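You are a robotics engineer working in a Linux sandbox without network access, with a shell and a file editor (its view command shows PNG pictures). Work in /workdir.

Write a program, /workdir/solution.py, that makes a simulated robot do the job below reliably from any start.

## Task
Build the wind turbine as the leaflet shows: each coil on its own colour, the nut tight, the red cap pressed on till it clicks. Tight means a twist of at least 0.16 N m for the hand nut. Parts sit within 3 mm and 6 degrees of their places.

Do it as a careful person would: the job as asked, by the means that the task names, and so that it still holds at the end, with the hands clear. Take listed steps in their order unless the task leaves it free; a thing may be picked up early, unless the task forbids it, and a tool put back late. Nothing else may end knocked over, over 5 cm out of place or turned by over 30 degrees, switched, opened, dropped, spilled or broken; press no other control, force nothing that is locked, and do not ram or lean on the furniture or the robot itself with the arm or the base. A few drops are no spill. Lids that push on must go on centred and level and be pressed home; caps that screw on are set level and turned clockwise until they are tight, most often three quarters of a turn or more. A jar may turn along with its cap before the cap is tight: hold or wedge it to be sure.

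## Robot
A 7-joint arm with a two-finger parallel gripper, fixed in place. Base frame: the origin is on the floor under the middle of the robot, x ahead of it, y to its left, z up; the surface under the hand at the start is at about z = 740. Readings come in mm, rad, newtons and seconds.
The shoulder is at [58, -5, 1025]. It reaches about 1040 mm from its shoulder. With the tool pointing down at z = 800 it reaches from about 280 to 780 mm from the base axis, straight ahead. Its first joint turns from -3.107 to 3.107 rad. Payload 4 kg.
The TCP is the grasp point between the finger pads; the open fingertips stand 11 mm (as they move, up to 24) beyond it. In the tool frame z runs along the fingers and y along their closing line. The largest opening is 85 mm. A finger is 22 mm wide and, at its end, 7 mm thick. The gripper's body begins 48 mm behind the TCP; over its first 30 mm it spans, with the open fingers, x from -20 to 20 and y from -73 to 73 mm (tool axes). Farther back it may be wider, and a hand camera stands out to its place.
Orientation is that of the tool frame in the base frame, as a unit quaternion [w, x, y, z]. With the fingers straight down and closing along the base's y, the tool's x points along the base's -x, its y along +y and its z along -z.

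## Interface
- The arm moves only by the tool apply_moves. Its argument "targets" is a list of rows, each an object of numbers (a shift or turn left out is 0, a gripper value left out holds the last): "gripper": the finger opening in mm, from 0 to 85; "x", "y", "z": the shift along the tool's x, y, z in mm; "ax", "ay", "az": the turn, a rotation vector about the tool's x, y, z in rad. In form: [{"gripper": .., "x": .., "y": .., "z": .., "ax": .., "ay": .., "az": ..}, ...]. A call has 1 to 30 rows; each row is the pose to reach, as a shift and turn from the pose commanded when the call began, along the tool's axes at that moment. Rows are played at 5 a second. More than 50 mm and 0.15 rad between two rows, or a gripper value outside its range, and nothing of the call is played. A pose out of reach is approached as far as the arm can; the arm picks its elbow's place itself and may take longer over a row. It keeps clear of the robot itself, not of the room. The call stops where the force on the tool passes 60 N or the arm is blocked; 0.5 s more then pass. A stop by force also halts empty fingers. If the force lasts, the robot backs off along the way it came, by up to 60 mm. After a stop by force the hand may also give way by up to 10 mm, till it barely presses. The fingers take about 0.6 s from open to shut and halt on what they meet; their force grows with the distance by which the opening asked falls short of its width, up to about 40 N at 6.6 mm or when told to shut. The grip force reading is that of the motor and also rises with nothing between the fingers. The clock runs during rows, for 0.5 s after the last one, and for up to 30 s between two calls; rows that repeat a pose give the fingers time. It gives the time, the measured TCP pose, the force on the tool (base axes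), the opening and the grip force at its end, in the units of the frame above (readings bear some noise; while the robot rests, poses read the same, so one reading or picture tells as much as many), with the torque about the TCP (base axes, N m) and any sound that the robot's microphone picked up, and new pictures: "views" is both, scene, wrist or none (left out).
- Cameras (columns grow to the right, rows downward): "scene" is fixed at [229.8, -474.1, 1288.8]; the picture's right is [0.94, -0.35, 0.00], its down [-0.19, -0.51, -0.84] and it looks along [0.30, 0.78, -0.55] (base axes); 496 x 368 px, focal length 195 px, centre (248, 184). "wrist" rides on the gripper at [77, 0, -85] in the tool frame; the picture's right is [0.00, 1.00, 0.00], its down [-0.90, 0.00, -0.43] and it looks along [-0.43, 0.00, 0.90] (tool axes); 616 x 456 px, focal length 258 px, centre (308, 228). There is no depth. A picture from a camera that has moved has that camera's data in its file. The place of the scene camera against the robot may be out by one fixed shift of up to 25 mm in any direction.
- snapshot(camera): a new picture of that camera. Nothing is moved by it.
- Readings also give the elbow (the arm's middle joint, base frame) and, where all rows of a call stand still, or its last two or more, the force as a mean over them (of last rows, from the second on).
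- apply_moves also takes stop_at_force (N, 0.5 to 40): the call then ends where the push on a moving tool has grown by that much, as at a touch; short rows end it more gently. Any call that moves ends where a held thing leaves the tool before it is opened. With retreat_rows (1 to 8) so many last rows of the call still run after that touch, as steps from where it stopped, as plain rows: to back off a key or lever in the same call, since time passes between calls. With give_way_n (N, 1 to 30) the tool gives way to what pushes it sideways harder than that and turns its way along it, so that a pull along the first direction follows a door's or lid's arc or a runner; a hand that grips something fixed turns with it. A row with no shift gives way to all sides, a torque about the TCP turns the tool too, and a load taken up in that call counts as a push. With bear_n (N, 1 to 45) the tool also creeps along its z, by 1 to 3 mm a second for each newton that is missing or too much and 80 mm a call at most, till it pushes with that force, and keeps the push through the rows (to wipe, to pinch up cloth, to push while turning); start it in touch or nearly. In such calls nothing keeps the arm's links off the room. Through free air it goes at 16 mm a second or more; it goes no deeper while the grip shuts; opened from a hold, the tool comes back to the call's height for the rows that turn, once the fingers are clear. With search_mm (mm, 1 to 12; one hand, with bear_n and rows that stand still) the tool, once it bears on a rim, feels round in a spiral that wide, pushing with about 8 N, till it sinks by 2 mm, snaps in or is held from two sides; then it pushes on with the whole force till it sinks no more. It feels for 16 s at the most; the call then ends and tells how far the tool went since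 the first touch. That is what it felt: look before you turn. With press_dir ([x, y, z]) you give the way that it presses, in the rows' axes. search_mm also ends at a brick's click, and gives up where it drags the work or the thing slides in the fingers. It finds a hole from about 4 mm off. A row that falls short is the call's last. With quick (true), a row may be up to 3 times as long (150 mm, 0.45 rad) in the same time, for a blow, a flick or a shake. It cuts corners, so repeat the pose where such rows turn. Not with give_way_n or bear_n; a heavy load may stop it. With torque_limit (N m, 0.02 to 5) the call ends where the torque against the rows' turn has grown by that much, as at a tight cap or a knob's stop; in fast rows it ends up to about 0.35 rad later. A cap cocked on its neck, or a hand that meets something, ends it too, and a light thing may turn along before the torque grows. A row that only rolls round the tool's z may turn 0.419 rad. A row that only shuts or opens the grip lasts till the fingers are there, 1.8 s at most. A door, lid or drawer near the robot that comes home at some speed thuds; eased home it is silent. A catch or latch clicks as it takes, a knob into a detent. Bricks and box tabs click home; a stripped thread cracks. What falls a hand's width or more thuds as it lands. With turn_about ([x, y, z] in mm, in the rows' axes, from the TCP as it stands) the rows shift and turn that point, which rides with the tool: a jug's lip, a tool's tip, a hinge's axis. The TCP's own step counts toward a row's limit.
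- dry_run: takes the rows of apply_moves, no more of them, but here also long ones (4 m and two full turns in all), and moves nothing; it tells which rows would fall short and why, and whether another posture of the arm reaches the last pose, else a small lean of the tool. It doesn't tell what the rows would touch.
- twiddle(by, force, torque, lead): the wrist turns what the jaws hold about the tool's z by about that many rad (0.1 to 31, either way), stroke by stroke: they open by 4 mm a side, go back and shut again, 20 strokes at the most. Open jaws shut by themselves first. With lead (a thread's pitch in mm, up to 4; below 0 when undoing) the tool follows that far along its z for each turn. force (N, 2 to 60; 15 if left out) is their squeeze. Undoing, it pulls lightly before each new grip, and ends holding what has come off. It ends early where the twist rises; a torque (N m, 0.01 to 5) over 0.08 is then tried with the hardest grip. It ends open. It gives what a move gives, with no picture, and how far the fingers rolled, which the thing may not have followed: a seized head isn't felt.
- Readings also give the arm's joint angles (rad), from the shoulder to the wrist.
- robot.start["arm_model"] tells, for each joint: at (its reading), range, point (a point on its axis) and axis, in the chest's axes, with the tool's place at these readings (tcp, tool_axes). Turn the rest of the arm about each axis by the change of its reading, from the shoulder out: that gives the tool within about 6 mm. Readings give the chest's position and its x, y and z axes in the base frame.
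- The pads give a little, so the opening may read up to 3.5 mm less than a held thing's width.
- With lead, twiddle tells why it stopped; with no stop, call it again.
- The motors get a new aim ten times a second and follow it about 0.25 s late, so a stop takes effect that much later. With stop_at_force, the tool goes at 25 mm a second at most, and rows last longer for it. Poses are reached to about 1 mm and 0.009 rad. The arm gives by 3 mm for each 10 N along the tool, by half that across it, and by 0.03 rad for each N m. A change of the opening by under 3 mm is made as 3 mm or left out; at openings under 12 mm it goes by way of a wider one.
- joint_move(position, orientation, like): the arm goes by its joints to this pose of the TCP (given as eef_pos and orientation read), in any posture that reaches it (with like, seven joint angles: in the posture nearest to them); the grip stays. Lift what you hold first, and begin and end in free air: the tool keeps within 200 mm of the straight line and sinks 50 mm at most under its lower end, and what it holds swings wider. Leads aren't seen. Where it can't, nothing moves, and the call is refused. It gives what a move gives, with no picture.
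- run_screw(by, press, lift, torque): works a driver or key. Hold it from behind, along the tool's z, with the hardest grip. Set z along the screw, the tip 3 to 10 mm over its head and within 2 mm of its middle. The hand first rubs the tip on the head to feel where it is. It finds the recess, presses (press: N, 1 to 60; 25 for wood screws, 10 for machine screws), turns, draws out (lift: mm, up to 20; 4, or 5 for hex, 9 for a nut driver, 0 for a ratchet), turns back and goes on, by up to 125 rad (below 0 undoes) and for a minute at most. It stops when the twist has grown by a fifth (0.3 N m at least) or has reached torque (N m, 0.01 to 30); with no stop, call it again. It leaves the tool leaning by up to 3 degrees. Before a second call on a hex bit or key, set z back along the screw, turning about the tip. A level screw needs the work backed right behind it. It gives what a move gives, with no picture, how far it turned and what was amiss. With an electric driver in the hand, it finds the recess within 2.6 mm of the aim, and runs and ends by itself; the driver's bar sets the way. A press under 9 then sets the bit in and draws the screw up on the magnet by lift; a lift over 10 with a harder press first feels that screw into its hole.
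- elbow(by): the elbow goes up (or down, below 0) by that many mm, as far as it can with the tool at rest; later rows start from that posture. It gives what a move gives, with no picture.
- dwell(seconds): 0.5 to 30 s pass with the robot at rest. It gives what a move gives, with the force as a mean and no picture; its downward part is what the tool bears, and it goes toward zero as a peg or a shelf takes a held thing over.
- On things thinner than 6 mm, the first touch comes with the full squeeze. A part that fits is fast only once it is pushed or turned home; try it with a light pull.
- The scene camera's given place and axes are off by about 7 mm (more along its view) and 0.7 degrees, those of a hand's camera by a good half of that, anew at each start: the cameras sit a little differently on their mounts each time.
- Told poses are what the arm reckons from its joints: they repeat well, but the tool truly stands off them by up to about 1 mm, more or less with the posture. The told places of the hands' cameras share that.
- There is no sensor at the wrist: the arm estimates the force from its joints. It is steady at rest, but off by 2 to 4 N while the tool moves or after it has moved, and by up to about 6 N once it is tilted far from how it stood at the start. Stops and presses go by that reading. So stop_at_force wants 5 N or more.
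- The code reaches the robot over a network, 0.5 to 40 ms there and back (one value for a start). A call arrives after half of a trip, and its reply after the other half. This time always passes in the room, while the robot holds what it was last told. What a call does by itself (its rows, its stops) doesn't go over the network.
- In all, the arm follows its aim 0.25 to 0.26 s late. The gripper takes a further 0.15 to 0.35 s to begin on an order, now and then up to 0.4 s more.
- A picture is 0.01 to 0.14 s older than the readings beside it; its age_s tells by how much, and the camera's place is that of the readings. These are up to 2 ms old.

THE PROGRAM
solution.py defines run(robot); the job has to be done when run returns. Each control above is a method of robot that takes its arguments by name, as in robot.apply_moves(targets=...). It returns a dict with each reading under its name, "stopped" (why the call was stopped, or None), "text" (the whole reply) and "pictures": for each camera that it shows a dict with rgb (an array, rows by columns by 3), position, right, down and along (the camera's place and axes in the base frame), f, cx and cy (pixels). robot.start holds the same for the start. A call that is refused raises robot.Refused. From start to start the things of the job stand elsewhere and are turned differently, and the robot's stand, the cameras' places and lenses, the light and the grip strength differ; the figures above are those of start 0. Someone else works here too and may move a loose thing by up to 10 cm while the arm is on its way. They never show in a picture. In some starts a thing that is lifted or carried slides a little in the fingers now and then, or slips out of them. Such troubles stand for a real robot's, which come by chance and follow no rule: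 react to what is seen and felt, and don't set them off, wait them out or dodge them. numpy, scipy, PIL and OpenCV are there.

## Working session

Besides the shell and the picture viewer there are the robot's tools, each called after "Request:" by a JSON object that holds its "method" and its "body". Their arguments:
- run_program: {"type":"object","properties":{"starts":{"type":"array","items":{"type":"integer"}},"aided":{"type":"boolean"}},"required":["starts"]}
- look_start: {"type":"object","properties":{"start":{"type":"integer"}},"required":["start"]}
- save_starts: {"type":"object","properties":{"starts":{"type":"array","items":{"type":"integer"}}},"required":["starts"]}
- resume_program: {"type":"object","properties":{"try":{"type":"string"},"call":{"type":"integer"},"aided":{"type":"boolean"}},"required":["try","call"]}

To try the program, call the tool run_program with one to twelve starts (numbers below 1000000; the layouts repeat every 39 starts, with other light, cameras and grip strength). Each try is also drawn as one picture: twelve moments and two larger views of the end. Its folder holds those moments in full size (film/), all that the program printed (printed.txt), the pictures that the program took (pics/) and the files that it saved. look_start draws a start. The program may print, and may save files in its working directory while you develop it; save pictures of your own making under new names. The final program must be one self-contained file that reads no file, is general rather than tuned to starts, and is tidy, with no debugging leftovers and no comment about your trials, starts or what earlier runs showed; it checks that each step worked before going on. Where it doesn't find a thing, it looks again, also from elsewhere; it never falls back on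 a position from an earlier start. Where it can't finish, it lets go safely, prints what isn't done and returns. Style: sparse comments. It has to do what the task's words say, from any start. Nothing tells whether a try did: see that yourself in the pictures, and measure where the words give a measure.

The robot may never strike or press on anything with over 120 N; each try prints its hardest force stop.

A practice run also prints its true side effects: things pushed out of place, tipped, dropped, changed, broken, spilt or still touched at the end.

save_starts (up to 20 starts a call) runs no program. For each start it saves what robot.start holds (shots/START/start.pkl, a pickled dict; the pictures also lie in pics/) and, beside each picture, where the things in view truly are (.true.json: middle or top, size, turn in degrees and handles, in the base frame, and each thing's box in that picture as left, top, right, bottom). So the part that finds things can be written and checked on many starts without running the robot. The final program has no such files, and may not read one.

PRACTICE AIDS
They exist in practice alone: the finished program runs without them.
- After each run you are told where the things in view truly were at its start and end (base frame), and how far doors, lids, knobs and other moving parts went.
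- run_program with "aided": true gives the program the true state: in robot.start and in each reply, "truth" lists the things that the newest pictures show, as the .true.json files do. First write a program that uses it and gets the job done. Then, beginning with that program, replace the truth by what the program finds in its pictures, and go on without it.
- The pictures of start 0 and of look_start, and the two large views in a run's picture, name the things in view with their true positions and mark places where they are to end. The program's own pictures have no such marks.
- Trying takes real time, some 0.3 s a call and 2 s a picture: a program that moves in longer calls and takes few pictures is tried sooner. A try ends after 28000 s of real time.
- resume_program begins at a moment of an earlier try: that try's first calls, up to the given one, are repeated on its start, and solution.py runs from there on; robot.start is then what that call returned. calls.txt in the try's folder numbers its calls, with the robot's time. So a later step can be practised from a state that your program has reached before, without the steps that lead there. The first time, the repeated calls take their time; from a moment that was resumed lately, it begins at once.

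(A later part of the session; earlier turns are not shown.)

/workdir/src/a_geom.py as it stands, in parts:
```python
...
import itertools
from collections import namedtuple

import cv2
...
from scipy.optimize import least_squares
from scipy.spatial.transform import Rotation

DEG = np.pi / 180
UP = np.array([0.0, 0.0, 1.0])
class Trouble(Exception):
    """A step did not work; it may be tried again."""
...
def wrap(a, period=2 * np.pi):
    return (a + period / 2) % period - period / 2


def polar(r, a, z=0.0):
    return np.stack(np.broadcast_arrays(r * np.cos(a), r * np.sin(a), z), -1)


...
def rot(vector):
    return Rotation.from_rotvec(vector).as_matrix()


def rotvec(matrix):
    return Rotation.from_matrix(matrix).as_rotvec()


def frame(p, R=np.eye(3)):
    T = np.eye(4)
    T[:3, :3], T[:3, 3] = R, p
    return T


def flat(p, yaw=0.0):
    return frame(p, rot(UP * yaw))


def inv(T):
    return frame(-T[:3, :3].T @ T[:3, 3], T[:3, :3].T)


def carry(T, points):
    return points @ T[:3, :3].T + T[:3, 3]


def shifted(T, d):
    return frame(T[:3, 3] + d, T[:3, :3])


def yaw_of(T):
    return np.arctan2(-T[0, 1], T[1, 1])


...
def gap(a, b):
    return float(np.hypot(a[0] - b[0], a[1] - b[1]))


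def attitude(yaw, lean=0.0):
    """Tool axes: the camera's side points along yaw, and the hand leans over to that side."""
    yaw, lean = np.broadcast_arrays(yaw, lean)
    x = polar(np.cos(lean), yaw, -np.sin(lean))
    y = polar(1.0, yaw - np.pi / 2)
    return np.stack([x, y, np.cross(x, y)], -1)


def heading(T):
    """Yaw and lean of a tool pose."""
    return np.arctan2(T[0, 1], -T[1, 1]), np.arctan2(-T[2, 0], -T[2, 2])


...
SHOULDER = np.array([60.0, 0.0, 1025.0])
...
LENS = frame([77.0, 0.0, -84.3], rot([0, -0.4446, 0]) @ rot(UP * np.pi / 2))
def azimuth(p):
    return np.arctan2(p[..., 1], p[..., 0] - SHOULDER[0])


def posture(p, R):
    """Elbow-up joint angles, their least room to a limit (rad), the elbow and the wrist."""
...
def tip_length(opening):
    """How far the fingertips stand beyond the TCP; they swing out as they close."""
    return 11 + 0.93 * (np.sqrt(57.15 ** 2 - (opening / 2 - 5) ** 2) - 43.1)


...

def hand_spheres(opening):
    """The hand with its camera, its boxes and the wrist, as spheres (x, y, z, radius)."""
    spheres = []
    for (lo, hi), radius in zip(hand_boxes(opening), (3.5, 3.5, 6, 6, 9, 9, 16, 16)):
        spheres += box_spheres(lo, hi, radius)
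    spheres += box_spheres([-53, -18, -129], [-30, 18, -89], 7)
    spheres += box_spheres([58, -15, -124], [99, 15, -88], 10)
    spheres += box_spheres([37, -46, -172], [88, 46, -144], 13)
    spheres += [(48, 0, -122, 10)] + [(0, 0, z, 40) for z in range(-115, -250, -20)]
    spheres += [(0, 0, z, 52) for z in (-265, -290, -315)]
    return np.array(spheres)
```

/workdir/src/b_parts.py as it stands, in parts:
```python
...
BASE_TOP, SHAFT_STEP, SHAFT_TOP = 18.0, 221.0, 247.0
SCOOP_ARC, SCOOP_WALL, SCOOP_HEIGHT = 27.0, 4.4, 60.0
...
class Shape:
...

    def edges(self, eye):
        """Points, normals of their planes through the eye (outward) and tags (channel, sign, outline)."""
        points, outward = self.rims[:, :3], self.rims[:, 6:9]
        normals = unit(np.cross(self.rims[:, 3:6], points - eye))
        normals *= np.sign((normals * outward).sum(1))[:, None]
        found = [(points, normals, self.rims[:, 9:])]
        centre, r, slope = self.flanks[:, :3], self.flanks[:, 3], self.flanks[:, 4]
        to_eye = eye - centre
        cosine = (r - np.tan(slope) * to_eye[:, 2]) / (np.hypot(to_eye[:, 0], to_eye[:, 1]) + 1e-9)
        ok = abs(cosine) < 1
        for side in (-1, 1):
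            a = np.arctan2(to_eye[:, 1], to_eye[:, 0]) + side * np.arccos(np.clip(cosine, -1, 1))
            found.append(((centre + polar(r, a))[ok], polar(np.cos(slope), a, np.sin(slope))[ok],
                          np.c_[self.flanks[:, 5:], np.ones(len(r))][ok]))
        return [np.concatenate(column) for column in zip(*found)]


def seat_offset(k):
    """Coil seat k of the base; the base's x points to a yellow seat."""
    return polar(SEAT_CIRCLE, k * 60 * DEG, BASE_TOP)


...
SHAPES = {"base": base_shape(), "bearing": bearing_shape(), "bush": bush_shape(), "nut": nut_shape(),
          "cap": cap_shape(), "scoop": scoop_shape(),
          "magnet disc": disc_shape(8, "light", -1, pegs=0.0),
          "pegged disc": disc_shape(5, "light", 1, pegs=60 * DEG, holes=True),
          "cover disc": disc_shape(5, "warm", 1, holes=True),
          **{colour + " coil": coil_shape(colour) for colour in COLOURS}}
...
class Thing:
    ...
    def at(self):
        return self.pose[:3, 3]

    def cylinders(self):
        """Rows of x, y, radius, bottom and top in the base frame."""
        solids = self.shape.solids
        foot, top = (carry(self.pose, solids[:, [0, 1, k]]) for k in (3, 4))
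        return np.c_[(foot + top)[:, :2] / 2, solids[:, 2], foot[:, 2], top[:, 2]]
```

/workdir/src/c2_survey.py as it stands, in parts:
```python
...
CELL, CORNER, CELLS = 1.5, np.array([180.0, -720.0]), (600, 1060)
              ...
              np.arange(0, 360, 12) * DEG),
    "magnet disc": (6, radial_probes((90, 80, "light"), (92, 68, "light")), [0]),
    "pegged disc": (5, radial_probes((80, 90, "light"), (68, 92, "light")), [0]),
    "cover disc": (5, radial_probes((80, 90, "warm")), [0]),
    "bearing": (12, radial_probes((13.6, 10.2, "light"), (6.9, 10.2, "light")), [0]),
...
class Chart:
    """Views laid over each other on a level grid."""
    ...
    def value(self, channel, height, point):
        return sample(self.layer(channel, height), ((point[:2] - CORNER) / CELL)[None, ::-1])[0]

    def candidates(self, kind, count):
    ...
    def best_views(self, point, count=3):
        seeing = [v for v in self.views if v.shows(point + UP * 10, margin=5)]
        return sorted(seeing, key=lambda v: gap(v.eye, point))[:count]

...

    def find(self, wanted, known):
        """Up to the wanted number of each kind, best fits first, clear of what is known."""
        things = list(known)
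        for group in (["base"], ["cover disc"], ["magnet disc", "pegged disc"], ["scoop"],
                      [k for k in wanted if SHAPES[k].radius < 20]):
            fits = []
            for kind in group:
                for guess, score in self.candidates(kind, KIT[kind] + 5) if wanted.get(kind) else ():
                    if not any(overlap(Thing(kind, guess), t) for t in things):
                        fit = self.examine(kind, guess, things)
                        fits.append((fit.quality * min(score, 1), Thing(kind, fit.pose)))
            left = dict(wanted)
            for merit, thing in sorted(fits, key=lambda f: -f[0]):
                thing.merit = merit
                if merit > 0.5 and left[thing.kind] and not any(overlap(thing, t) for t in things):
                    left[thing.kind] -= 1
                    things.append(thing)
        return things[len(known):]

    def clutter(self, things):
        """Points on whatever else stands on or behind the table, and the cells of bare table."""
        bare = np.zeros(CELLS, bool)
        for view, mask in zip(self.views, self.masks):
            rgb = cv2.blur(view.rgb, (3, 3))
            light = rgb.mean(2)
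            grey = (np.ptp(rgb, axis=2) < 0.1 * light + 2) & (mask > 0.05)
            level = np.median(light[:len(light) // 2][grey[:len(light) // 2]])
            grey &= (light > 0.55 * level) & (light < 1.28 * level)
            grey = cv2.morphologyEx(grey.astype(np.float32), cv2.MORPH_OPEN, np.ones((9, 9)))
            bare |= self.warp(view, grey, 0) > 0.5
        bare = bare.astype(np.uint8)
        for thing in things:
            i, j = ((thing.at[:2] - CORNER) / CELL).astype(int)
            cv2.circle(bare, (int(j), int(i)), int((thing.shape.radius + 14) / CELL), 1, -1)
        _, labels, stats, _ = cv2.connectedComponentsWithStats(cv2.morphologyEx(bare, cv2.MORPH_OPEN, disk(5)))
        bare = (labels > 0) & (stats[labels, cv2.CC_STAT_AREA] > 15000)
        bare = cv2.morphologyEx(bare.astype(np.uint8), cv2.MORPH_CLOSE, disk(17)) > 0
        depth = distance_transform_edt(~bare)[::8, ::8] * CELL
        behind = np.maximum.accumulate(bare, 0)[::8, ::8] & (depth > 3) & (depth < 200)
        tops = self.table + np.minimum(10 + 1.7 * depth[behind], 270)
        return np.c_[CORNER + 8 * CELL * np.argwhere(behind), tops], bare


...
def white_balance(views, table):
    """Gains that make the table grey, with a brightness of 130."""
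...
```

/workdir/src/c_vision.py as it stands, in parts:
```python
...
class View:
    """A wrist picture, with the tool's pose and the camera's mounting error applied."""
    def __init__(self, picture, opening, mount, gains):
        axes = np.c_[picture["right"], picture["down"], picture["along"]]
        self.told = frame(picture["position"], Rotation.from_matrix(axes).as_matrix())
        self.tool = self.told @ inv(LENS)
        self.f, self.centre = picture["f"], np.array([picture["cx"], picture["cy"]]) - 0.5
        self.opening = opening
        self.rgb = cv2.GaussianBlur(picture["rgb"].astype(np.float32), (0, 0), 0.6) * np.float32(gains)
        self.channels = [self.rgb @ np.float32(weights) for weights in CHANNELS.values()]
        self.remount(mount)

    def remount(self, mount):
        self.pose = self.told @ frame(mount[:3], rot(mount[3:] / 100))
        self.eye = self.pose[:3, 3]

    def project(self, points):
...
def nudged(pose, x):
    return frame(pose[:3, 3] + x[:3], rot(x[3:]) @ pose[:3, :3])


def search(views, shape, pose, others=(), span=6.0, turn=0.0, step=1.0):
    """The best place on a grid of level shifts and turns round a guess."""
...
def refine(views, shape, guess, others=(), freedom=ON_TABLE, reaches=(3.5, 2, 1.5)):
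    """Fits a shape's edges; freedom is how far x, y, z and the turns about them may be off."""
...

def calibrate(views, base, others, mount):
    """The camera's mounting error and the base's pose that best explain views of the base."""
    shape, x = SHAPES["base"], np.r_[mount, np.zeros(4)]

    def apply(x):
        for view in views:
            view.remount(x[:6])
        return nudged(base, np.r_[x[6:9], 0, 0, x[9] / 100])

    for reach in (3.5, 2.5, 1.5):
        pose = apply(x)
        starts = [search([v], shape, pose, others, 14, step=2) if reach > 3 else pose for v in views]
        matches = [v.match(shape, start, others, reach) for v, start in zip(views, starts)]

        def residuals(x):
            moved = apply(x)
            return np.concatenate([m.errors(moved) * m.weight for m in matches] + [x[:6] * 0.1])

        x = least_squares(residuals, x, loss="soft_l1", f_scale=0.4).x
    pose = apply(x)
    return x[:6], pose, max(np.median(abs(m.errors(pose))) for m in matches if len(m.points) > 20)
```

View /workdir/v/a.png

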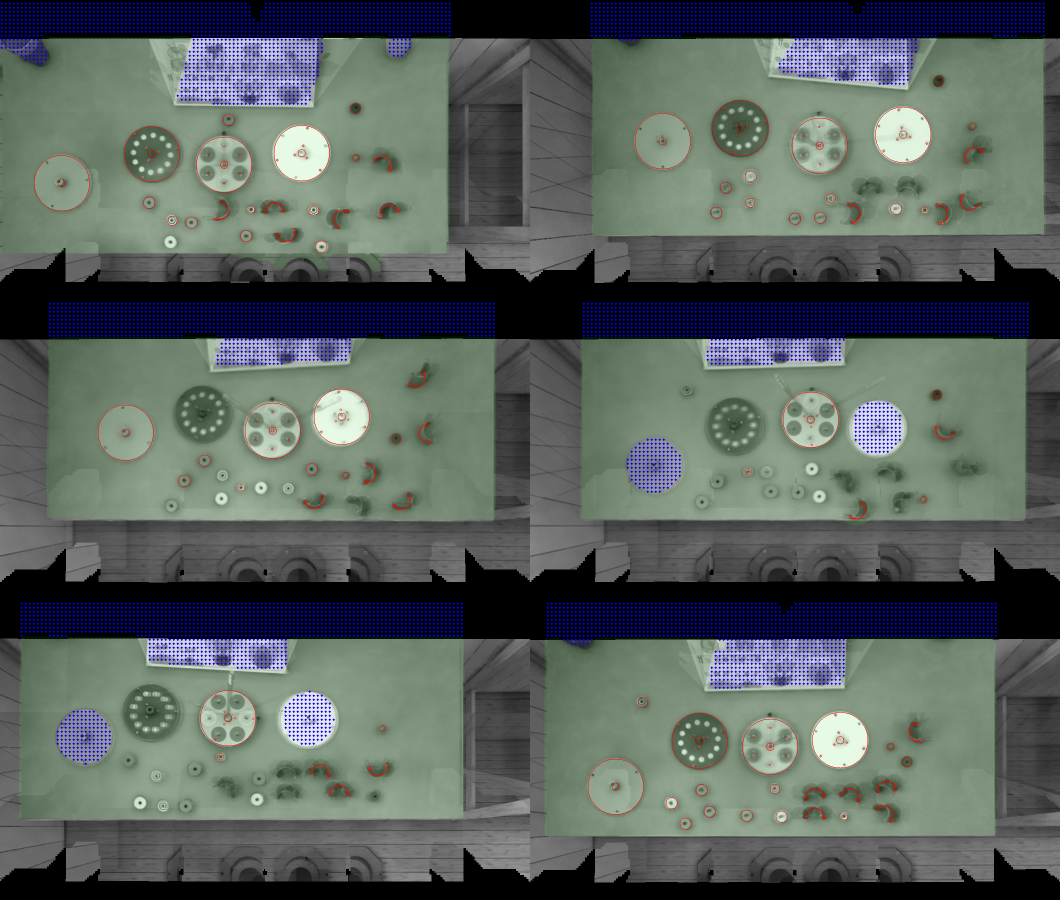

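```bash
cd /workdir && cat > src/e_plan.py <<'E'
# ---------------------------------------------------------------- planning

FAR, CRUISE = 30.0, 82.0
Grasp = namedtuple("Grasp", "hold width opening cost")
Seat = namedtuple("Seat", "kind parent offset")


def on_shaft(kind):
    return kind != "scoop" and not kind.endswith("coil")


def pinch(at, yaw, lean, height, width):
    """The tool pose whose pads close on the upright line through a point, their lowest corner at a height."""
    R, side = attitude(yaw, lean), 1 if lean >= 0 else -1
    offset = side * (11 - 7.5 * min(abs(lean) / (35 * DEG), 1))
    return frame(at + polar(offset, yaw, height) - R @ [side * 11, 0, tip_length(width)], R)


def grasps(kind, leans):
    """The ways to hold a part, in its own frame and leaving out symmetric twins."""
    shape, found = SHAPES[kind], []
    for lean in np.array(leans) * DEG:
        if kind == "scoop":
            for a, flip in itertools.product(np.arange(54, 127, 12) * DEG, (-1, 1)):
                hold = pinch(polar(SCOOP_ARC - 1.3, a), a + flip * np.pi / 2, lean, 36, 7)
                found.append(Grasp(hold, 6.5, 22, 25 * abs(lean) + 3 * abs(a - np.pi / 2)))
        elif kind.endswith("disc"):
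            # The pads have to come down between the inner pegs.
            yaws = [(a, 0) for a in range(0, 120, 15)] if shape.pegs is None else \
                [(a + shape.pegs / DEG + d, d) for a in (0, 60) for d in (0, -7, 7)]
            for yaw, off in yaws:
                hold = pinch(np.zeros(3), yaw * DEG, lean, shape.thickness + 4.5, 26)
                found.append(Grasp(hold, 26, 40, 0.3 * abs(off)))
        else:
            width = 2 * shape.radius
            found.append(Grasp(pinch(np.zeros(3), 0.0, lean, 2.5, width), width, width + 14, 12 * abs(lean)))
    return found


def twins(shape, pose):
    """The poses in which a part looks the same."""
    return np.array([pose @ flat([0, 0, 0], a) for a in np.arange(0, 6.28, shape.period or 10 * DEG)])


def raised(poses, by):
    return poses + np.outer([0, 0, by, 0], [0, 0, 0, 1])


def backed(poses, by):
    return poses @ frame([0, 0, -by])


def cylinder_gaps(points, cylinders):
    side = np.linalg.norm(points[:, None, :2] - cylinders[:, :2], axis=-1) - cylinders[:, 2]
    above = np.maximum(points[:, 2:] - cylinders[:, 4], cylinders[:, 3] - points[:, 2:])
    return (np.hypot(side.clip(0), above.clip(0)) + np.maximum(side, above).clip(None, 0)).min(1)


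def to_state(T):
    """A tool pose as radius, azimuth, height, yaw from the azimuth and lean."""
    p, (yaw, lean) = T[:3, 3], heading(T)
    return np.array([gap(p, SHOULDER), azimuth(p), p[2], wrap(yaw - azimuth(p)), lean])


def to_poses(states):
    radius, az, z, yaw, lean = states.T
    poses = np.tile(np.eye(4), (len(states), 1, 1))
    poses[:, :3, 3], poses[:, :3, :3] = polar(radius, az, z) + [SHOULDER[0], 0, 0], attitude(yaw + az, lean)
    return poses


def rows_between(a, b):
    d = b - a
    length = np.linalg.norm([d[0], d[2], max(a[0], b[0]) * d[1]])
    return max(length / 36, np.hypot(d[1] + d[3], d[4]) / 0.125)


def between(a, b, density=1):
    n = int(rows_between(a, b) * density) + 1
    return a + (b - a) * (np.arange(1, n + 1) / n)[:, None]


class Bench:
    """What stands on the table, and the ways round it."""

    def __init__(self, table):
        self.table, self.things, self.clutter, self.bare = table, [], None, None

    def set_clutter(self, tops, bare):
        columns = [tops[tops[:, 2] - d > self.table] - UP * d for d in range(0, 270, 30)]
        self.clutter, self.bare = cKDTree(np.vstack(columns + [[0, 0, 0]])), bare

    def loose(self, kind=None):
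        return [t for t in self.things if not t.built and kind in (None, t.kind)]

    def stack(self):
        return [t for t in self.things if t.built]

    def besides(self, *things):
        return [t for t in self.things if t not in things]

    def clearance(self, poses, spheres, things, floor=-12.0):
        """The least gap round the arm at each pose; far below 0 where the pose is out of reach."""
        p, R = poses[:, :3, 3], poses[:, :3, :3]
        _, room, elbow, wrist = posture(p, R)
        ok, result = room >= 0, np.full(len(poses), -99.0)
        if not ok.any():
            return result
        forearm = wrist[:, None] + (elbow - wrist)[:, None] * np.linspace(0.15, 1, 6)[:, None]
        centres = np.concatenate([p[:, None] + spheres[:, :3] @ R.transpose(0, 2, 1), forearm], 1)[ok]
        radii = np.broadcast_to(np.r_[spheres[:, 3], [52] * 6], centres.shape[:2])
        low = centres[..., 2] - radii
        gaps = np.minimum(low - self.table - floor, FAR)
        for thing in things:
            near = low < thing.at[2] + thing.shape.height + FAR
            near &= np.linalg.norm(centres[..., :2] - thing.at[:2], axis=-1) - radii < thing.shape.radius + FAR
            if near.any():
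                gaps[near] = np.minimum(gaps[near], cylinder_gaps(centres[near], thing.cylinders()) - radii[near])
        distance = self.clutter.query(centres, distance_upper_bound=90)[0]
        result[ok] = np.minimum(gaps, distance - radii - 6).min(1)
        return result

    def worst(self, stages, spheres, things):
        """The least clearance over several stages, each an array with a pose for every option."""
        least = np.full(len(stages[0]), FAR)
        for poses in stages:
            alive = least > 0
            if alive.any():
                least[alive] = np.minimum(least[alive], self.clearance(poses[alive], spheres, things))
        return least

    def route(self, start, goal, spheres, things):
        """Tool poses, a row each, that lead from start to goal clear of everything and above the parts."""
        a, b, checked = to_state(start), to_state(goal), {}
        ends = np.array([start, goal])
        slack = self.clearance(ends, spheres, things, CRUISE - 15)

        def passable(u, v):
            key = (tuple(u), tuple(v))
            if key not in checked:
                poses = to_poses(between(u, v, 2.5))
                away = np.linalg.norm(poses[:, None, :3, 3] - ends[:, :3, 3], axis=-1)
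                needed = np.minimum((slack - 1 + 0.12 * away).min(1), 14)
                checked[key] = (self.clearance(poses, spheres, things, CRUISE - 15) >= needed).all()
            return checked[key]

        def exits(s, radius, z):
            inner = np.r_[min(s[0], radius), s[1], max(s[2], z), s[3:]]
            ways = [[inner], [np.r_[s[:2], inner[2], s[3:]], inner], [np.r_[inner[0], s[1:]], inner],
                    [np.r_[s[:2], (s[2] + inner[2]) / 2, s[3:]], inner]]
            return [[s] + way for way in ways]

        paths = [out + back[::-1]
                 for radius in (2000, 640, 560, 490, 430, 370)
                 for z in self.table + np.array([0, 130, 170, 220, 270, 310, 350, 390])
                 for out in exits(a, radius, z) for back in exits(b, radius, z)]
        paths = [[(u, v) for u, v in zip(path, path[1:]) if rows_between(u, v) > 1e-3] for path in paths]
        for legs in sorted(paths, key=lambda legs: sum(rows_between(u, v) + 2 for u, v in legs)):
            if all(passable(u, v) for u, v in legs):
                states = [s for u, v in legs for s in [*between(u, v), v]] or [b]
                return list(to_poses(np.array(states))[:-1]) + [goal]
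        raise Trouble("no free way for the arm")

    def rate(self, stages, opening, things):
        """A cost for each option: low with room to spare, infinite without."""
        clear = self.worst(stages, hand_spheres(opening), things)
        room = np.min([posture(poses[:, :3, 3], poses[:, :3, :3])[1] for poses in stages], 0)
        return np.where(clear > 1, 30 / (1 + clear.clip(0, 14)) + 14 * (0.45 - room).clip(0), np.inf)

    def rate_picks(self, tools, opening, part):
        return self.rate([raised(tools, d) for d in (0, CRUISE, 15, 35, 58)], opening, self.besides(part))

    def entry_height(self, seat):
        """How far over its seat a part has to be to come in from the side."""
        if on_shaft(seat.kind):
            return self.things[0].at[2] + SHAFT_TOP + 10 - (seat.parent.pose @ seat.offset)[2, 3]
        return 24.0

    def rate_places(self, tools, grasp, seat, part):
        height, things = self.entry_height(seat), self.besides(part)
        stages = [raised(tools, d) for d in np.linspace(0, height, 2 + int(height / 40))]
        if on_shaft(seat.kind):
            return self.rate(stages + [backed(tools, 70)], grasp.opening, [t for t in things if not t.built])
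        return self.rate(stages + [raised(tools, 50)], grasp.width + 8, things)
E
cat > src/d_arm.py <<'E'
# ---------------------------------------------------------------- moving

class Arm:
    """Moves the tool to poses in the base frame and keeps track of the commanded one."""

    def __init__(self, robot):
        self.robot = robot
        self.bias = np.eye(4)
        self.note(robot.start)
        self.aim = self.pose.copy()

    def note(self, reply):
        w, x, y, z = reply["orientation"]
        self.reply, self.opening = reply, reply["grip_width"]
        self.force = np.array(reply["ft_force"])
        self.pose = frame(reply["eef_pos"] + self.bias[:3, 3],
                          self.bias[:3, :3] @ Rotation.from_quat([x, y, z, w]).as_matrix())

    def settle(self, reply, aim=None):
        self.note(reply)
        short = bool(reply["stopped"]) or "out of reach" in reply["text"]
        if short:  #dbg
            log("SHORT", reply["stopped"], reply["text"][:300].replace("\n", " | "))  #dbg
        self.aim = self.pose.copy() if aim is None or short else aim.copy()
        return not short

    def play(self, poses, opening=None, **options):
        """Runs through the poses, a row each; tells whether the last was reached."""
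        for start in range(0, len(poses), 30):
            chunk, rows = poses[start:start + 30], []
            for pose in chunk:
                step = inv(self.aim) @ pose
                values = np.r_[step[:3, 3], rotvec(step[:3, :3])]
                rows.append(dict(zip(("x", "y", "z", "ax", "ay", "az"), values.tolist())))
                if opening is not None:
                    rows[-1]["gripper"] = float(opening)
            if not self.settle(self.robot.apply_moves(targets=rows, **options), chunk[-1]):
                return False
        return True

    def line(self, goal, step=25.0, rest=0, **options):
        d, turn = goal[:3, 3] - self.aim[:3, 3], rotvec(goal[:3, :3] @ self.aim[:3, :3].T)
        n = int(max(np.linalg.norm(d) / step, np.linalg.norm(turn) / 0.12)) + 1
        poses = [frame(self.aim[:3, 3] + d * t, rot(turn * t) @ self.aim[:3, :3])
                 for t in np.arange(1, n + 1) / n]
        return self.play(poses + [goal] * rest, **options)

    def rise(self, by, **options):
        return self.line(shifted(self.aim, UP * by), **options)

    def align(self, goal):
        """Makes a fine correction by way of a small detour, as very short steps are not followed exactly."""
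        return self.play([frame(goal[:3, 3] + UP * 3, rot(UP * 0.02) @ goal[:3, :3]), goal, goal])

    def grip(self, opening):
        self.play([self.aim] * 3, opening)

    def elbow_up(self, goal):
        """Goes to a pose by the joints, in the posture that the planning assumes."""
        x, y, z, w = Rotation.from_matrix(goal[:3, :3]).as_quat().tolist()
        like = posture(goal[:3, 3], goal[:3, :3])[0]
        reply = self.robot.joint_move(position=goal[:3, 3].tolist(), orientation=[w, x, y, z], like=like.tolist())
        return self.settle(reply)

    def mind_elbow(self):
        if abs(self.reply["joint angles"][2]) > 0.35:
            log("elbow", np.round(self.reply["joint angles"], 2), self.reply["elbow"])  #dbg
            self.settle(self.robot.elbow(by=200), self.aim)
            log("  ->", np.round(self.reply["joint angles"], 2), self.reply["elbow"], self.pose[:3, 3] - self.aim[:3, 3])  #dbg

    def picture(self):
        self.note(self.robot.apply_moves(targets=[{}], views="wrist"))
        return self.reply["pictures"]["wrist"]

    def adopt(self, tool):
        """Takes the tool's pose from a picture's data, which are steadier than the readings."""
        log("   pic", pose_error(tool, self.aim), "q", np.round(self.reply["joint angles"], 1), "F", self.force)  #dbg
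        self.bias = frame(self.bias[:3, 3] + 0.5 * (tool - self.pose)[:3, 3],
                          rot(0.3 * rotvec(tool[:3, :3] @ self.pose[:3, :3].T)) @ self.bias[:3, :3])
        self.pose, self.aim = tool.copy(), tool.copy()


E
python3 - <<'E'
p='src/a_geom.py'; s=open(p).read()
s=s.replace("from scipy.spatial.transform import Rotation","from scipy.spatial import cKDTree\nfrom scipy.spatial.transform import Rotation")
s=s.replace("from collections import namedtuple","from collections import namedtuple\nfrom functools import lru_cache")
s=s.replace("def hand_spheres(opening):","@lru_cache\ndef hand_spheres(opening):")
open(p,'w').write(s)
p='src/b_parts.py'; s=open(p).read()
s=s.replace('''    def edges(self, eye):''','''    def spheres(self):
        """A rough hull, as rows of x, y, z and radius."""
        if self.period == 2 * np.pi:
            rings = [polar(SCOOP_ARC, np.linspace(0, np.pi, 9), z) for z in np.linspace(6, 62, 7)]
        else:
            top = min(self.height, 16) - 5
            rings = [polar(r, np.arange(0, 6.28, 12 / max(r, 12)), z)
                     for r in np.arange(self.radius - 6, 0, -12) for z in (5, top)]
        points = np.vstack(rings)
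        return np.c_[points, np.full(len(points), 6.5)]

    def edges(self, eye):''')
open(p,'w').write(s)
E
cat > src/z_debug.py <<'E'


# ---- development tail
import glob, os, pickle, time
from PIL import Image
np.set_printoptions(suppress=True, precision=2, linewidth=220)
_T0 = time.time()
_CALLS = [0, 0.0]


def log(*a):
    with open("log.txt", "a") as f:
        print(f"[{_CALLS[0]} {_CALLS[1]:.0f}s {time.time() - _T0:.0f}r]", *a, file=f)


def pose_error(a, b):
    return np.r_[a[:3, 3] - b[:3, 3], rotvec(a[:3, :3] @ b[:3, :3].T) / DEG].round(2).tolist()


class Spy:
    def __init__(self, robot):
        self._r, self.start, self.last = robot, robot.start, robot.start

    def __getattr__(self, name):
        f = getattr(self._r, name)
        if not callable(f) or isinstance(f, type):
            return f

        def call(**k):
            _CALLS[0] += 1
            r = self.last = f(**k)
            _CALLS[1] = r.get("clock", _CALLS[1])
            with open("replies.txt", "a") as o:
                print(_CALLS[0], name, {a: (len(b) if a == "targets" else b) for a, b in k.items()}, r["text"].replace("\n", " | "), file=o)
            return r
        return call


def dump(b):
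    T = b.bench.things
    return dict(things=[(t.kind, t.pose.copy(), t.built) for t in T], table=b.bench.table, clutter=None if b.bench.clutter is None else b.bench.clutter.data.astype(np.float32),
                bare=None if b.bench.bare is None else np.packbits(b.bench.bare), mount=b.mount, gains=b.gains, aim=b.arm.aim, bias=b.arm.bias, calls=_CALLS[0],
                held=None if b.held is None else (T.index(b.held), b.in_hand, tuple(b.grasp)))


def restore(b, d):
    b.bench = Bench(d["table"])
    for k, p, built in d["things"]:
        t = Thing(k, p); t.built = built; b.bench.things.append(t)
    b.bench.clutter = cKDTree(d["clutter"]); b.bench.bare = np.unpackbits(d["bare"]).reshape(CELLS) > 0
    b.mount, b.gains = d["mount"], d["gains"]
    b.arm.aim, b.arm.bias = d["aim"], d["bias"]
    if d["held"]:
        b.held, b.in_hand, b.grasp = b.bench.things[d["held"][0]], d["held"][1], Grasp(*d["held"][2])


def _key(r):
    return "/workdir/states/%.1f_%.0f_%.0f_%.0f.pkl" % (r["clock"], *r["eef_pos"])


def checkpoint(b, what):
    log("CHECKPOINT", what)
    pickle.dump(dump(b), open(_key(b.arm.robot.last), "wb"))


def keep(b, view, picture):
    d = dict(picture={k: v for k, v in picture.items() if k != "rgb"}, opening=view.opening, mount=b.mount, gains=b.gains,
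             things=[(t.kind, t.pose.copy(), t.built) for t in b.bench.things], truth=b.arm.reply.get("truth"),
             held=None if b.held is None else (b.bench.things.index(b.held), b.in_hand),
             png=cv2.imencode(".png", picture["rgb"])[1])
    pickle.dump(d, open("view%04d.pkl" % _CALLS[0], "wb"))


def resumed(b):
    r = b.arm.robot.start
    if r["clock"] < 1:
        return False
    files = glob.glob("/workdir/states/*.pkl")
    f = min(files, key=lambda f: np.abs(np.array(list(map(float, os.path.basename(f)[:-4].split("_")))) - [r["clock"], *r["eef_pos"]]).sum())
    d = pickle.load(open(f, "rb"))
    restore(b, d); _CALLS[0] = d["calls"]
    log("resumed from", f, r["clock"], r["eef_pos"])
    return True


_run = run


def run(robot):
    try:
        _run(Spy(robot))
    except BaseException:
        import traceback
        log(traceback.format_exc())
        raise
E
cat > build.sh <<'E'
#!/bin/bash
cd /workdir
F="src/a_geom.py src/b_parts.py src/c_vision.py src/c2_survey.py src/d_arm.py src/e_plan.py src/f_build.py"
python3 - "$1" $F <<'P'
import sys
s="\n\n\n".join(open(f).read().strip("\n") for f in sys.argv[2:])+"\n"
if sys.argv[1]=="final": s="".join(l for l in s.splitlines(True) if not l.rstrip().endswith("#dbg"))
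else: s+=open("src/z_debug.py").read()
open("solution.py","w").write(s)
compile(s,"solution.py","exec")
print(len(s.splitlines()),"lines")
P
E
chmod +x build.sh; mkdir -p states
```

```text
(no output)
```

```bash
cd /workdir && cat > src/f_build.py <<'E'
# ---------------------------------------------------------------- building

TABLE = 740.0
SURVEY = [(366, y) for y in (-300, -50, 200, 450)] + [(586, y) for y in (450, 200, -50, -300)]
LEANS = {"scoop": (0, 18, -18), "nut": (0,), "cap": (0,), "bush": (0, 35), "bearing": (35,),
         **{c + " coil": (0, 18, -18, 35, -35) for c in COLOURS}}


class Builder:
    def __init__(self, robot):
        self.arm, self.bench = Arm(robot), Bench(TABLE)
        self.mount, self.gains = np.zeros(6), np.ones(3)
        self.held = self.in_hand = self.grasp = None

    # ---- getting about and looking

    def travel(self, goal, opening=None):
        self.arm.mind_elbow()
        spheres = hand_spheres(round(max(opening or 0, self.arm.opening)))
        if self.held:
            hull = self.held.shape.spheres()
            spheres = np.vstack([spheres, np.c_[carry(self.in_hand, hull[:, :3]), hull[:, 3]]])
        poses = self.bench.route(self.arm.aim, goal, spheres, self.bench.besides(self.held))
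        log("travel", len(poses), "rows to", to_state(goal) / [1, DEG, 1, DEG, DEG])  #dbg
        if not self.arm.play(poses, opening):
            raise Trouble("the arm was held up on its way")

    def look(self):
        picture = self.arm.picture()
        view = View(picture, self.arm.opening, self.mount, self.gains)
        self.arm.adopt(view.tool)
        if self.held:
            self.held.pose = view.tool @ self.in_hand
        keep(self, view, picture)  #dbg
        return view

    def overview(self):
        views = []
        for x, y in SURVEY:
            self.travel(frame([x, y, self.bench.table + 300], attitude(0, -25 * DEG)), 85)
            views.append(self.look())
        return views

    def viewpoint(self, points, yaw, lean):
        """A free pose with the given attitude that shows the points from near by."""
        centre, ticks = points.mean(0), np.arange(-200, 201, 25)
        places = np.array([(x, y, z) for x in ticks for y in ticks for z in (105, 135, 170)]) + centre
        tools = np.tile(frame(centre, attitude(yaw + azimuth(centre), lean)), (len(places), 1, 1))
        tools[:, :3, 3] = places
        lenses = tools @ LENS
        local = (points - lenses[:, None, :3, 3]) @ lenses[:, :3, :3]
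        u, v = np.moveaxis(local[..., :2] / local[..., 2:].clip(1), -1, 0)
        score = ((abs(u) < 1.05) & (v > -0.8) & (v < 0.15)).mean(1) - np.linalg.norm(local, axis=-1).mean(1) / 400
        best = tools[np.argsort(-score)[:150]]
        free = self.bench.clearance(best, hand_spheres(85), self.bench.things, CRUISE - 15) > 22
        free &= posture(best[:, :3, 3], best[:, :3, :3])[1] > 0.12
        return best[free][0] if free.any() else None

    def get_ready(self):
        arm, bench = self.arm, self.bench
        arm.rise(TABLE + 340 - arm.aim[2, 3])
        arm.line(frame(SHOULDER + polar(370, azimuth(arm.aim[:3, 3]), 85), arm.aim[:3, :3]))
        arm.elbow_up(frame([400, -200, TABLE + 360], attitude(0, 0)))
        views = self.overview()
        self.gains = white_balance(views, TABLE)
        for view in views:
            view.tint(self.gains)
        chart = Chart(views, TABLE)
        bench.things = chart.find({"base": 1}, [], least=0.2)
        if not bench.things:
            raise Trouble("the base was not found")
        base = bench.things[0]
        base.built = True
        near = chart.best_views(base.at, 5)
        self.adjust(views, near, 0.0)
        chart = Chart(views, TABLE)
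        bench.things += chart.find({k: 1 for k in KIT if k.endswith("disc")}, bench.things)
        bench.set_clutter(*chart.clutter(bench.things))
        seats = carry(base.pose, polar(75, np.arange(12) * 30 * DEG, BASE_TOP))
        for yaw, lean in ((0, -25), (90, 0), (140, 30), (150, 0), (-90, 0), (-140, 30)):
            tool = self.viewpoint(seats, yaw * DEG, lean * DEG)
            if tool is not None:
                self.travel(tool, 85)
                near.append(self.look())
        self.adjust(views + near, near, 1.0)
        bench.table = base.at[2]
        chart = Chart(views, bench.table)
        bench.things = [base] + chart.find({**KIT, "base": 0}, [base])
        bench.set_clutter(*chart.clutter(bench.things))
        if chart.stub_behind(base):
            base.pose = base.pose @ flat([0, 0, 0], np.pi)
        for t in bench.things:  #dbg
            log("  ", t.kind, t.at, round(yaw_of(t.pose) / DEG, 1), round(getattr(t, "merit", 0), 2))  #dbg

    def adjust(self, views, near, height_freedom):
        base = self.bench.things[0]
        self.mount, base.pose, error = calibrate(near, base.pose, [], self.mount, height_freedom)
        log("calibrated", self.mount, base.at, yaw_of(base.pose) / DEG, error, len(near))  #dbg
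        for view in views:
            view.remount(self.mount)

    def sight(self, part, view, span):
        """Updates where a loose part stands."""
        others = self.bench.besides(part)
        guess = search([view], part.shape, part.pose, others, span, 4 * DEG if part.shape.period else 0)
        fit = refine([view], part.shape, guess, others, reaches=(2, 1.5))
        log("   sight", part.kind, pose_error(fit.pose, part.pose), round(fit.quality, 2), fit.count)  #dbg
        if fit.quality < 0.5:
            raise Trouble(f"the {part.kind} is not where it was")
        part.pose = fit.pose

    def track(self, view):
        """Updates where the built stack stands, from its topmost plate."""
        stack = self.bench.stack()
        plate = [t for t in stack if t.shape.radius > 80][-1]
        others = self.bench.besides(plate)
        fit = refine([view], plate.shape, plate.pose, others, (2, 2, 1, 0, 0, 0.05))
        log("   track", plate.kind, pose_error(fit.pose, plate.pose), round(fit.quality, 2), fit.count)  #dbg
        if fit.quality < 0.45 or fit.count < 25:
            return False
        change = fit.pose @ inv(plate.pose)
        for thing in stack:
            thing.pose = change @ thing.pose
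        return True

    # ---- taking and setting down

    def choose(self, seats):
        """The part, grasp and seat that leave the most room."""
        bench, kind, options = self.bench, seats[0].kind, []
        for grasp in grasps(kind, LEANS.get(kind, (35,))):
            places = []
            for seat in seats:
                offsets = twins(SHAPES[kind], seat.offset)
                costs = bench.rate_places(seat.parent.pose @ offsets @ grasp.hold, grasp, seat, None)
                places.append((costs.min(), seat._replace(offset=offsets[costs.argmin()])))
            place_cost, seat = min(places, key=lambda p: p[0])
            for part in bench.loose(kind) if np.isfinite(place_cost) else ():
                tools = twins(part.shape, part.pose) @ grasp.hold
                costs = bench.rate_picks(tools, grasp.opening, part)
                options.append((grasp.cost + place_cost + costs.min(), part, grasp, tools[costs.argmin()], seat))
        best = min(options, key=lambda o: o[0], default=[np.inf])
        log("choose", kind, round(best[0], 1), sum(np.isfinite(o[0]) for o in options), "options")  #dbg
        return best[1:] if np.isfinite(best[0]) else None

    def pick(self, part, grasp, tool):
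        arm = self.arm
        part.pose = tool @ inv(grasp.hold)
        self.travel(raised(tool, CRUISE), grasp.opening)
        self.sight(part, self.look(), 6)
        arm.line(raised(part.pose @ grasp.hold, 30), rest=1)
        self.sight(part, self.look(), 2)
        if not arm.line(part.pose @ grasp.hold, 4, stop_at_force=8):
            raise Trouble(f"the fingers met something beside the {part.kind}")
        arm.grip(max(grasp.width - 8, 0))
        log("   grip", arm.opening, arm.reply["grip_force"], arm.force)  #dbg
        if not -4 < arm.opening - grasp.width < 2.5:
            raise Trouble(f"the {part.kind} is not between the fingers")
        self.held, self.grasp, self.in_hand = part, grasp, inv(grasp.hold)
        view = self.look()
        fit = refine([view], part.shape, part.pose, self.bench.besides(part), (1, 1, 0.5, 0, 0, 0.05))
        log("   taken", pose_error(inv(view.tool) @ fit.pose, self.in_hand), round(fit.quality, 2), fit.count)  #dbg
        if fit.quality > 0.5:
            self.in_hand = inv(view.tool) @ fit.pose
        if not arm.rise(CRUISE, step=18):
            raise Trouble(f"the {part.kind} did not come up")

    def check_hold(self, view):
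        part = self.held
        fit = refine([view], part.shape, part.pose, (), (1, 1, 1, 0.02, 0.02, 0.02))
        log("   hold", pose_error(inv(view.tool) @ fit.pose, self.in_hand), round(fit.quality, 2), fit.count, self.arm.opening)  #dbg

    def goal(self, seat):
        return seat.parent.pose @ seat.offset @ inv(self.in_hand)

    def place(self, seat):
        arm, part = self.arm, self.held
        entry = self.bench.entry_height(seat)
        self.travel(raised(self.goal(seat), entry))
        view = self.look()
        self.check_hold(view)
        self.track(view)
        checkpoint(self, "over the seat of " + part.kind)  #dbg
        arm.align(raised(self.goal(seat), entry - 6))
        view = self.look()  #dbg
        goal = self.goal(seat)
        arm.line(raised(goal, -0.5), 2.5 if entry < 50 else 4, stop_at_force=8)
        left = arm.pose[2, 3] - goal[2, 3]
        log("   down", left, arm.force, arm.reply["wrist_torque"], pose_error(arm.pose, goal))  #dbg
        view = self.look()  #dbg
        self.check_hold(view)  #dbg
        if left > 1.5:
            raise Trouble(f"the {part.kind} did not go down")
        self.release(seat)

    def release(self, seat):
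        arm, part = self.arm, self.held
        arm.grip(self.grasp.width + 8)
        part.pose, part.built, self.held = seat.parent.pose @ seat.offset, True, None
        self.bench.things.append(self.bench.things.pop(self.bench.things.index(part)))
        arm.line(backed(arm.aim, 70) if on_shaft(part.kind) else raised(arm.aim, 50), 15)
        view = self.look()
        fit = refine([view], part.shape, part.pose, self.bench.besides(part), (2, 2, 1, 0, 0, 0.05))
        log("   placed", part.kind, pose_error(fit.pose, part.pose), round(fit.quality, 2), fit.count)  #dbg

    def install(self, seats):
        plan = self.choose(seats)
        if plan is None:
            raise Trouble(f"no way to bring a {seats[0].kind} to its place")
        part, grasp, tool, seat = plan
        self.pick(part, grasp, tool)
        self.place(seat)

    # ---- the leaflet's steps

    def open_seats(self):
        """The seats that the leaflet's current step still has to fill."""
        stack = self.bench.stack()
        base, plates = stack[0], [t for t in stack if t.shape.radius > 80]
        count = lambda kind: sum(t.kind == kind for t in stack)

        def vacant(seats):
            return [s for s in seats if not any(
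                t.kind == s.kind and np.linalg.norm(t.at - (s.parent.pose @ s.offset)[:3, 3]) < 10 for t in stack)]

        for colour in COLOURS:
            coils = vacant([Seat(colour + " coil", base, flat(seat_offset(k)))
                            for k in range(6) if COLOURS[k % 3] == colour])
            if coils:
                return coils
        if not count("bearing"):
            return [Seat("bearing", base, flat(UP * 28))]
        plate = plates[-1]
        if plate is base:
            return [Seat("magnet disc", base, flat(UP * 40, -90 * DEG))]
        if plate.kind != "cover disc":
            pegs, top = plate.shape.pegs, plate.shape.thickness
            scoops = vacant([Seat("scoop", plate, flat(polar(49, a + pegs, top), a + pegs)) for a in THIRDS])
            above = "pegged disc" if plate.kind == "magnet disc" else "cover disc"
            return scoops or [Seat(above, plate, flat(UP * (top + SCOOP_HEIGHT), pegs))]
        for kind, height in (("bearing", 23), ("bush", 35), ("nut", 47), ("cap", 63)):
            if count(kind) < KIT[kind]:
                return [Seat(kind, plate, flat(UP * height))]
        return []

    def build(self):
        if not resumed(self):  #dbg
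            pass  #dbg
        if self.bench.things == []:
            self.get_ready()
        while seats := self.open_seats():
            checkpoint(self, "before " + seats[0].kind)  #dbg
            self.install(seats)


def run(robot):
    builder = Builder(robot)
    try:
        builder.build()
    except Trouble as trouble:
        log("TROUBLE", trouble)  #dbg
        print("Not done:", trouble)
E
python3 - <<'E'
p='src/c_vision.py'; s=open(p).read()
s=s.replace('''        self.rgb = cv2.GaussianBlur(picture["rgb"].astype(np.float32), (0, 0), 0.6) * np.float32(gains)
        self.channels = [self.rgb @ np.float32(weights) for weights in CHANNELS.values()]
        self.remount(mount)
''','''        self.rgb = cv2.GaussianBlur(picture["rgb"].astype(np.float32), (0, 0), 0.6)
        self.tint(gains)
        self.remount(mount)

    def tint(self, gains):
        self.rgb *= np.float32(gains)
        self.channels = [self.rgb @ np.float32(weights) for weights in CHANNELS.values()]
''')
s=s.replace("def calibrate(views, base, others, mount):","def calibrate(views, base, others, mount, height_freedom):")
s=s.replace("return nudged(base, np.r_[x[6:9], 0, 0, x[9] / 100])","return nudged(base, np.r_[x[6:8], x[8] * height_freedom, 0, 0, x[9] / 100])")
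s=s.replace("+ [x[:6] * 0.1])","+ [x[:9] * 0.1])")
open(p,'w').write(s)
p='src/c2_survey.py'; s=open(p).read()
s=s.replace("def find(self, wanted, known):","def find(self, wanted, known, least=0.5):").replace("merit > 0.5","merit > least")
s=s.replace("                thing.merit = merit\n","                thing.merit = merit  #dbg\n")
s=s.replace("for kind in group:\n                for guess, score in self.candidates(kind, KIT[kind] + 5) if wanted.get(kind) else ():","for kind in filter(wanted.get, group):\n                for guess, score in self.candidates(kind, KIT[kind] + 5):")
s=s.replace('''    def clutter(self, things):''','''    def stub_behind(self, base):
        """Whether the black stub on the base's rim is on the side of its -x."""
        ahead, behind = (self.value("light", 12, carry(base.pose, np.array([x, 0, 0]))) for x in (93, -93))
        return behind < ahead

    def clutter(self, things):''')
open(p,'w').write(s)
p='src/e_plan.py'; s=open(p).read()
s=s.replace("self.table, self.things, self.clutter, self.bare = table, [], None, None","self.table, self.things = table, []\n        self.set_clutter(np.zeros((0, 3)), np.ones(CELLS, bool))")
open(p,'w').write(s)
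E
./build.sh
```

```text
1319 lines
```

Request:
{"method": "run_program", "body": {"starts": [3]}}

```text
start 3: the program ran to its end; ended at 135 s after 48 calls; force stops 1, the hardest at 67 N; side effects: wind base is still touched; wind coil4 is still touched; picture: runs/009_start3/film.png
truly, at the start (base frame, mm): turbine base middle [597.0, 150.0, 864.0], turned -90.0 degrees; red coil middle [365.0, 389.0, 748.0], turned 159.0 degrees; yellow coil middle [381.0, 308.0, 748.0], turned -52.0 degrees; blue coil middle [461.0, 226.0, 748.0], turned -79.0 degrees; red coil middle [431.0, 406.0, 748.0], turned -162.0 degrees; yellow coil middle [441.0, 105.0, 748.0], turned 20.0 degrees; blue coil middle [459.0, 302.0, 748.0], turned -79.0 degrees; ball bearing middle [348.0, 118.0, 746.0], turned 131.0 degrees; magnet disc middle [605.0, 360.0, 753.0], turned -73.0 degrees; wind scoop middle [375.0, 10.0, 775.0], turned -43.0 degrees; wind scoop middle [390.0, -92.0, 775.0], turned -78.0 degrees; wind scoop middle [437.0, -227.0, 775.0], turned 171.0 degrees; wind scoop middle [455.0, 24.0, 775.0], turned -105.0 degrees; wind scoop middle [459.0, -130.0, 775.0], turned -92.0 degrees; wind scoop middle [547.0, -262.0, 775.0], turned -162.0 degrees; pegged disc middle [609.0, -93.0, 751.0], turned -34.0 degrees
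truly, at the end (base frame, mm): turbine base middle [631.0, 159.0, 875.0], turned -83.0 degrees; red coil middle [365.0, 389.0, 748.0], turned 159.0 degrees; yellow coil middle [381.0, 308.0, 748.0], turned -52.0 degrees; blue coil middle [461.0, 226.0, 748.0], turned -79.0 degrees; red coil middle [431.0, 406.0, 748.0], turned -162.0 degrees; yellow coil middle [645.0, 144.0, 935.0], turned 40.0 degrees; blue coil middle [459.0, 302.0, 748.0], turned -79.0 degrees; ball bearing middle [348.0, 118.0, 746.0], turned 131.0 degrees; magnet disc middle [605.0, 360.0, 753.0], turned -73.0 degrees; wind scoop middle [375.0, 10.0, 775.0], turned -43.0 degrees; wind scoop middle [390.0, -92.0, 775.0], turned -78.0 degrees; wind scoop middle [437.0, -227.0, 775.0], turned 171.0 degrees; wind scoop middle [455.0, 24.0, 775.0], turned -105.0 degrees; wind scoop middle [459.0, -130.0, 775.0], turned -92.0 degrees; wind scoop middle [547.0, -262.0, 775.0], turned -162.0 degrees; pegged disc middle [609.0, -93.0, 751.0], turned -34.0 degrees
Not done: the arm was held up on its way
```

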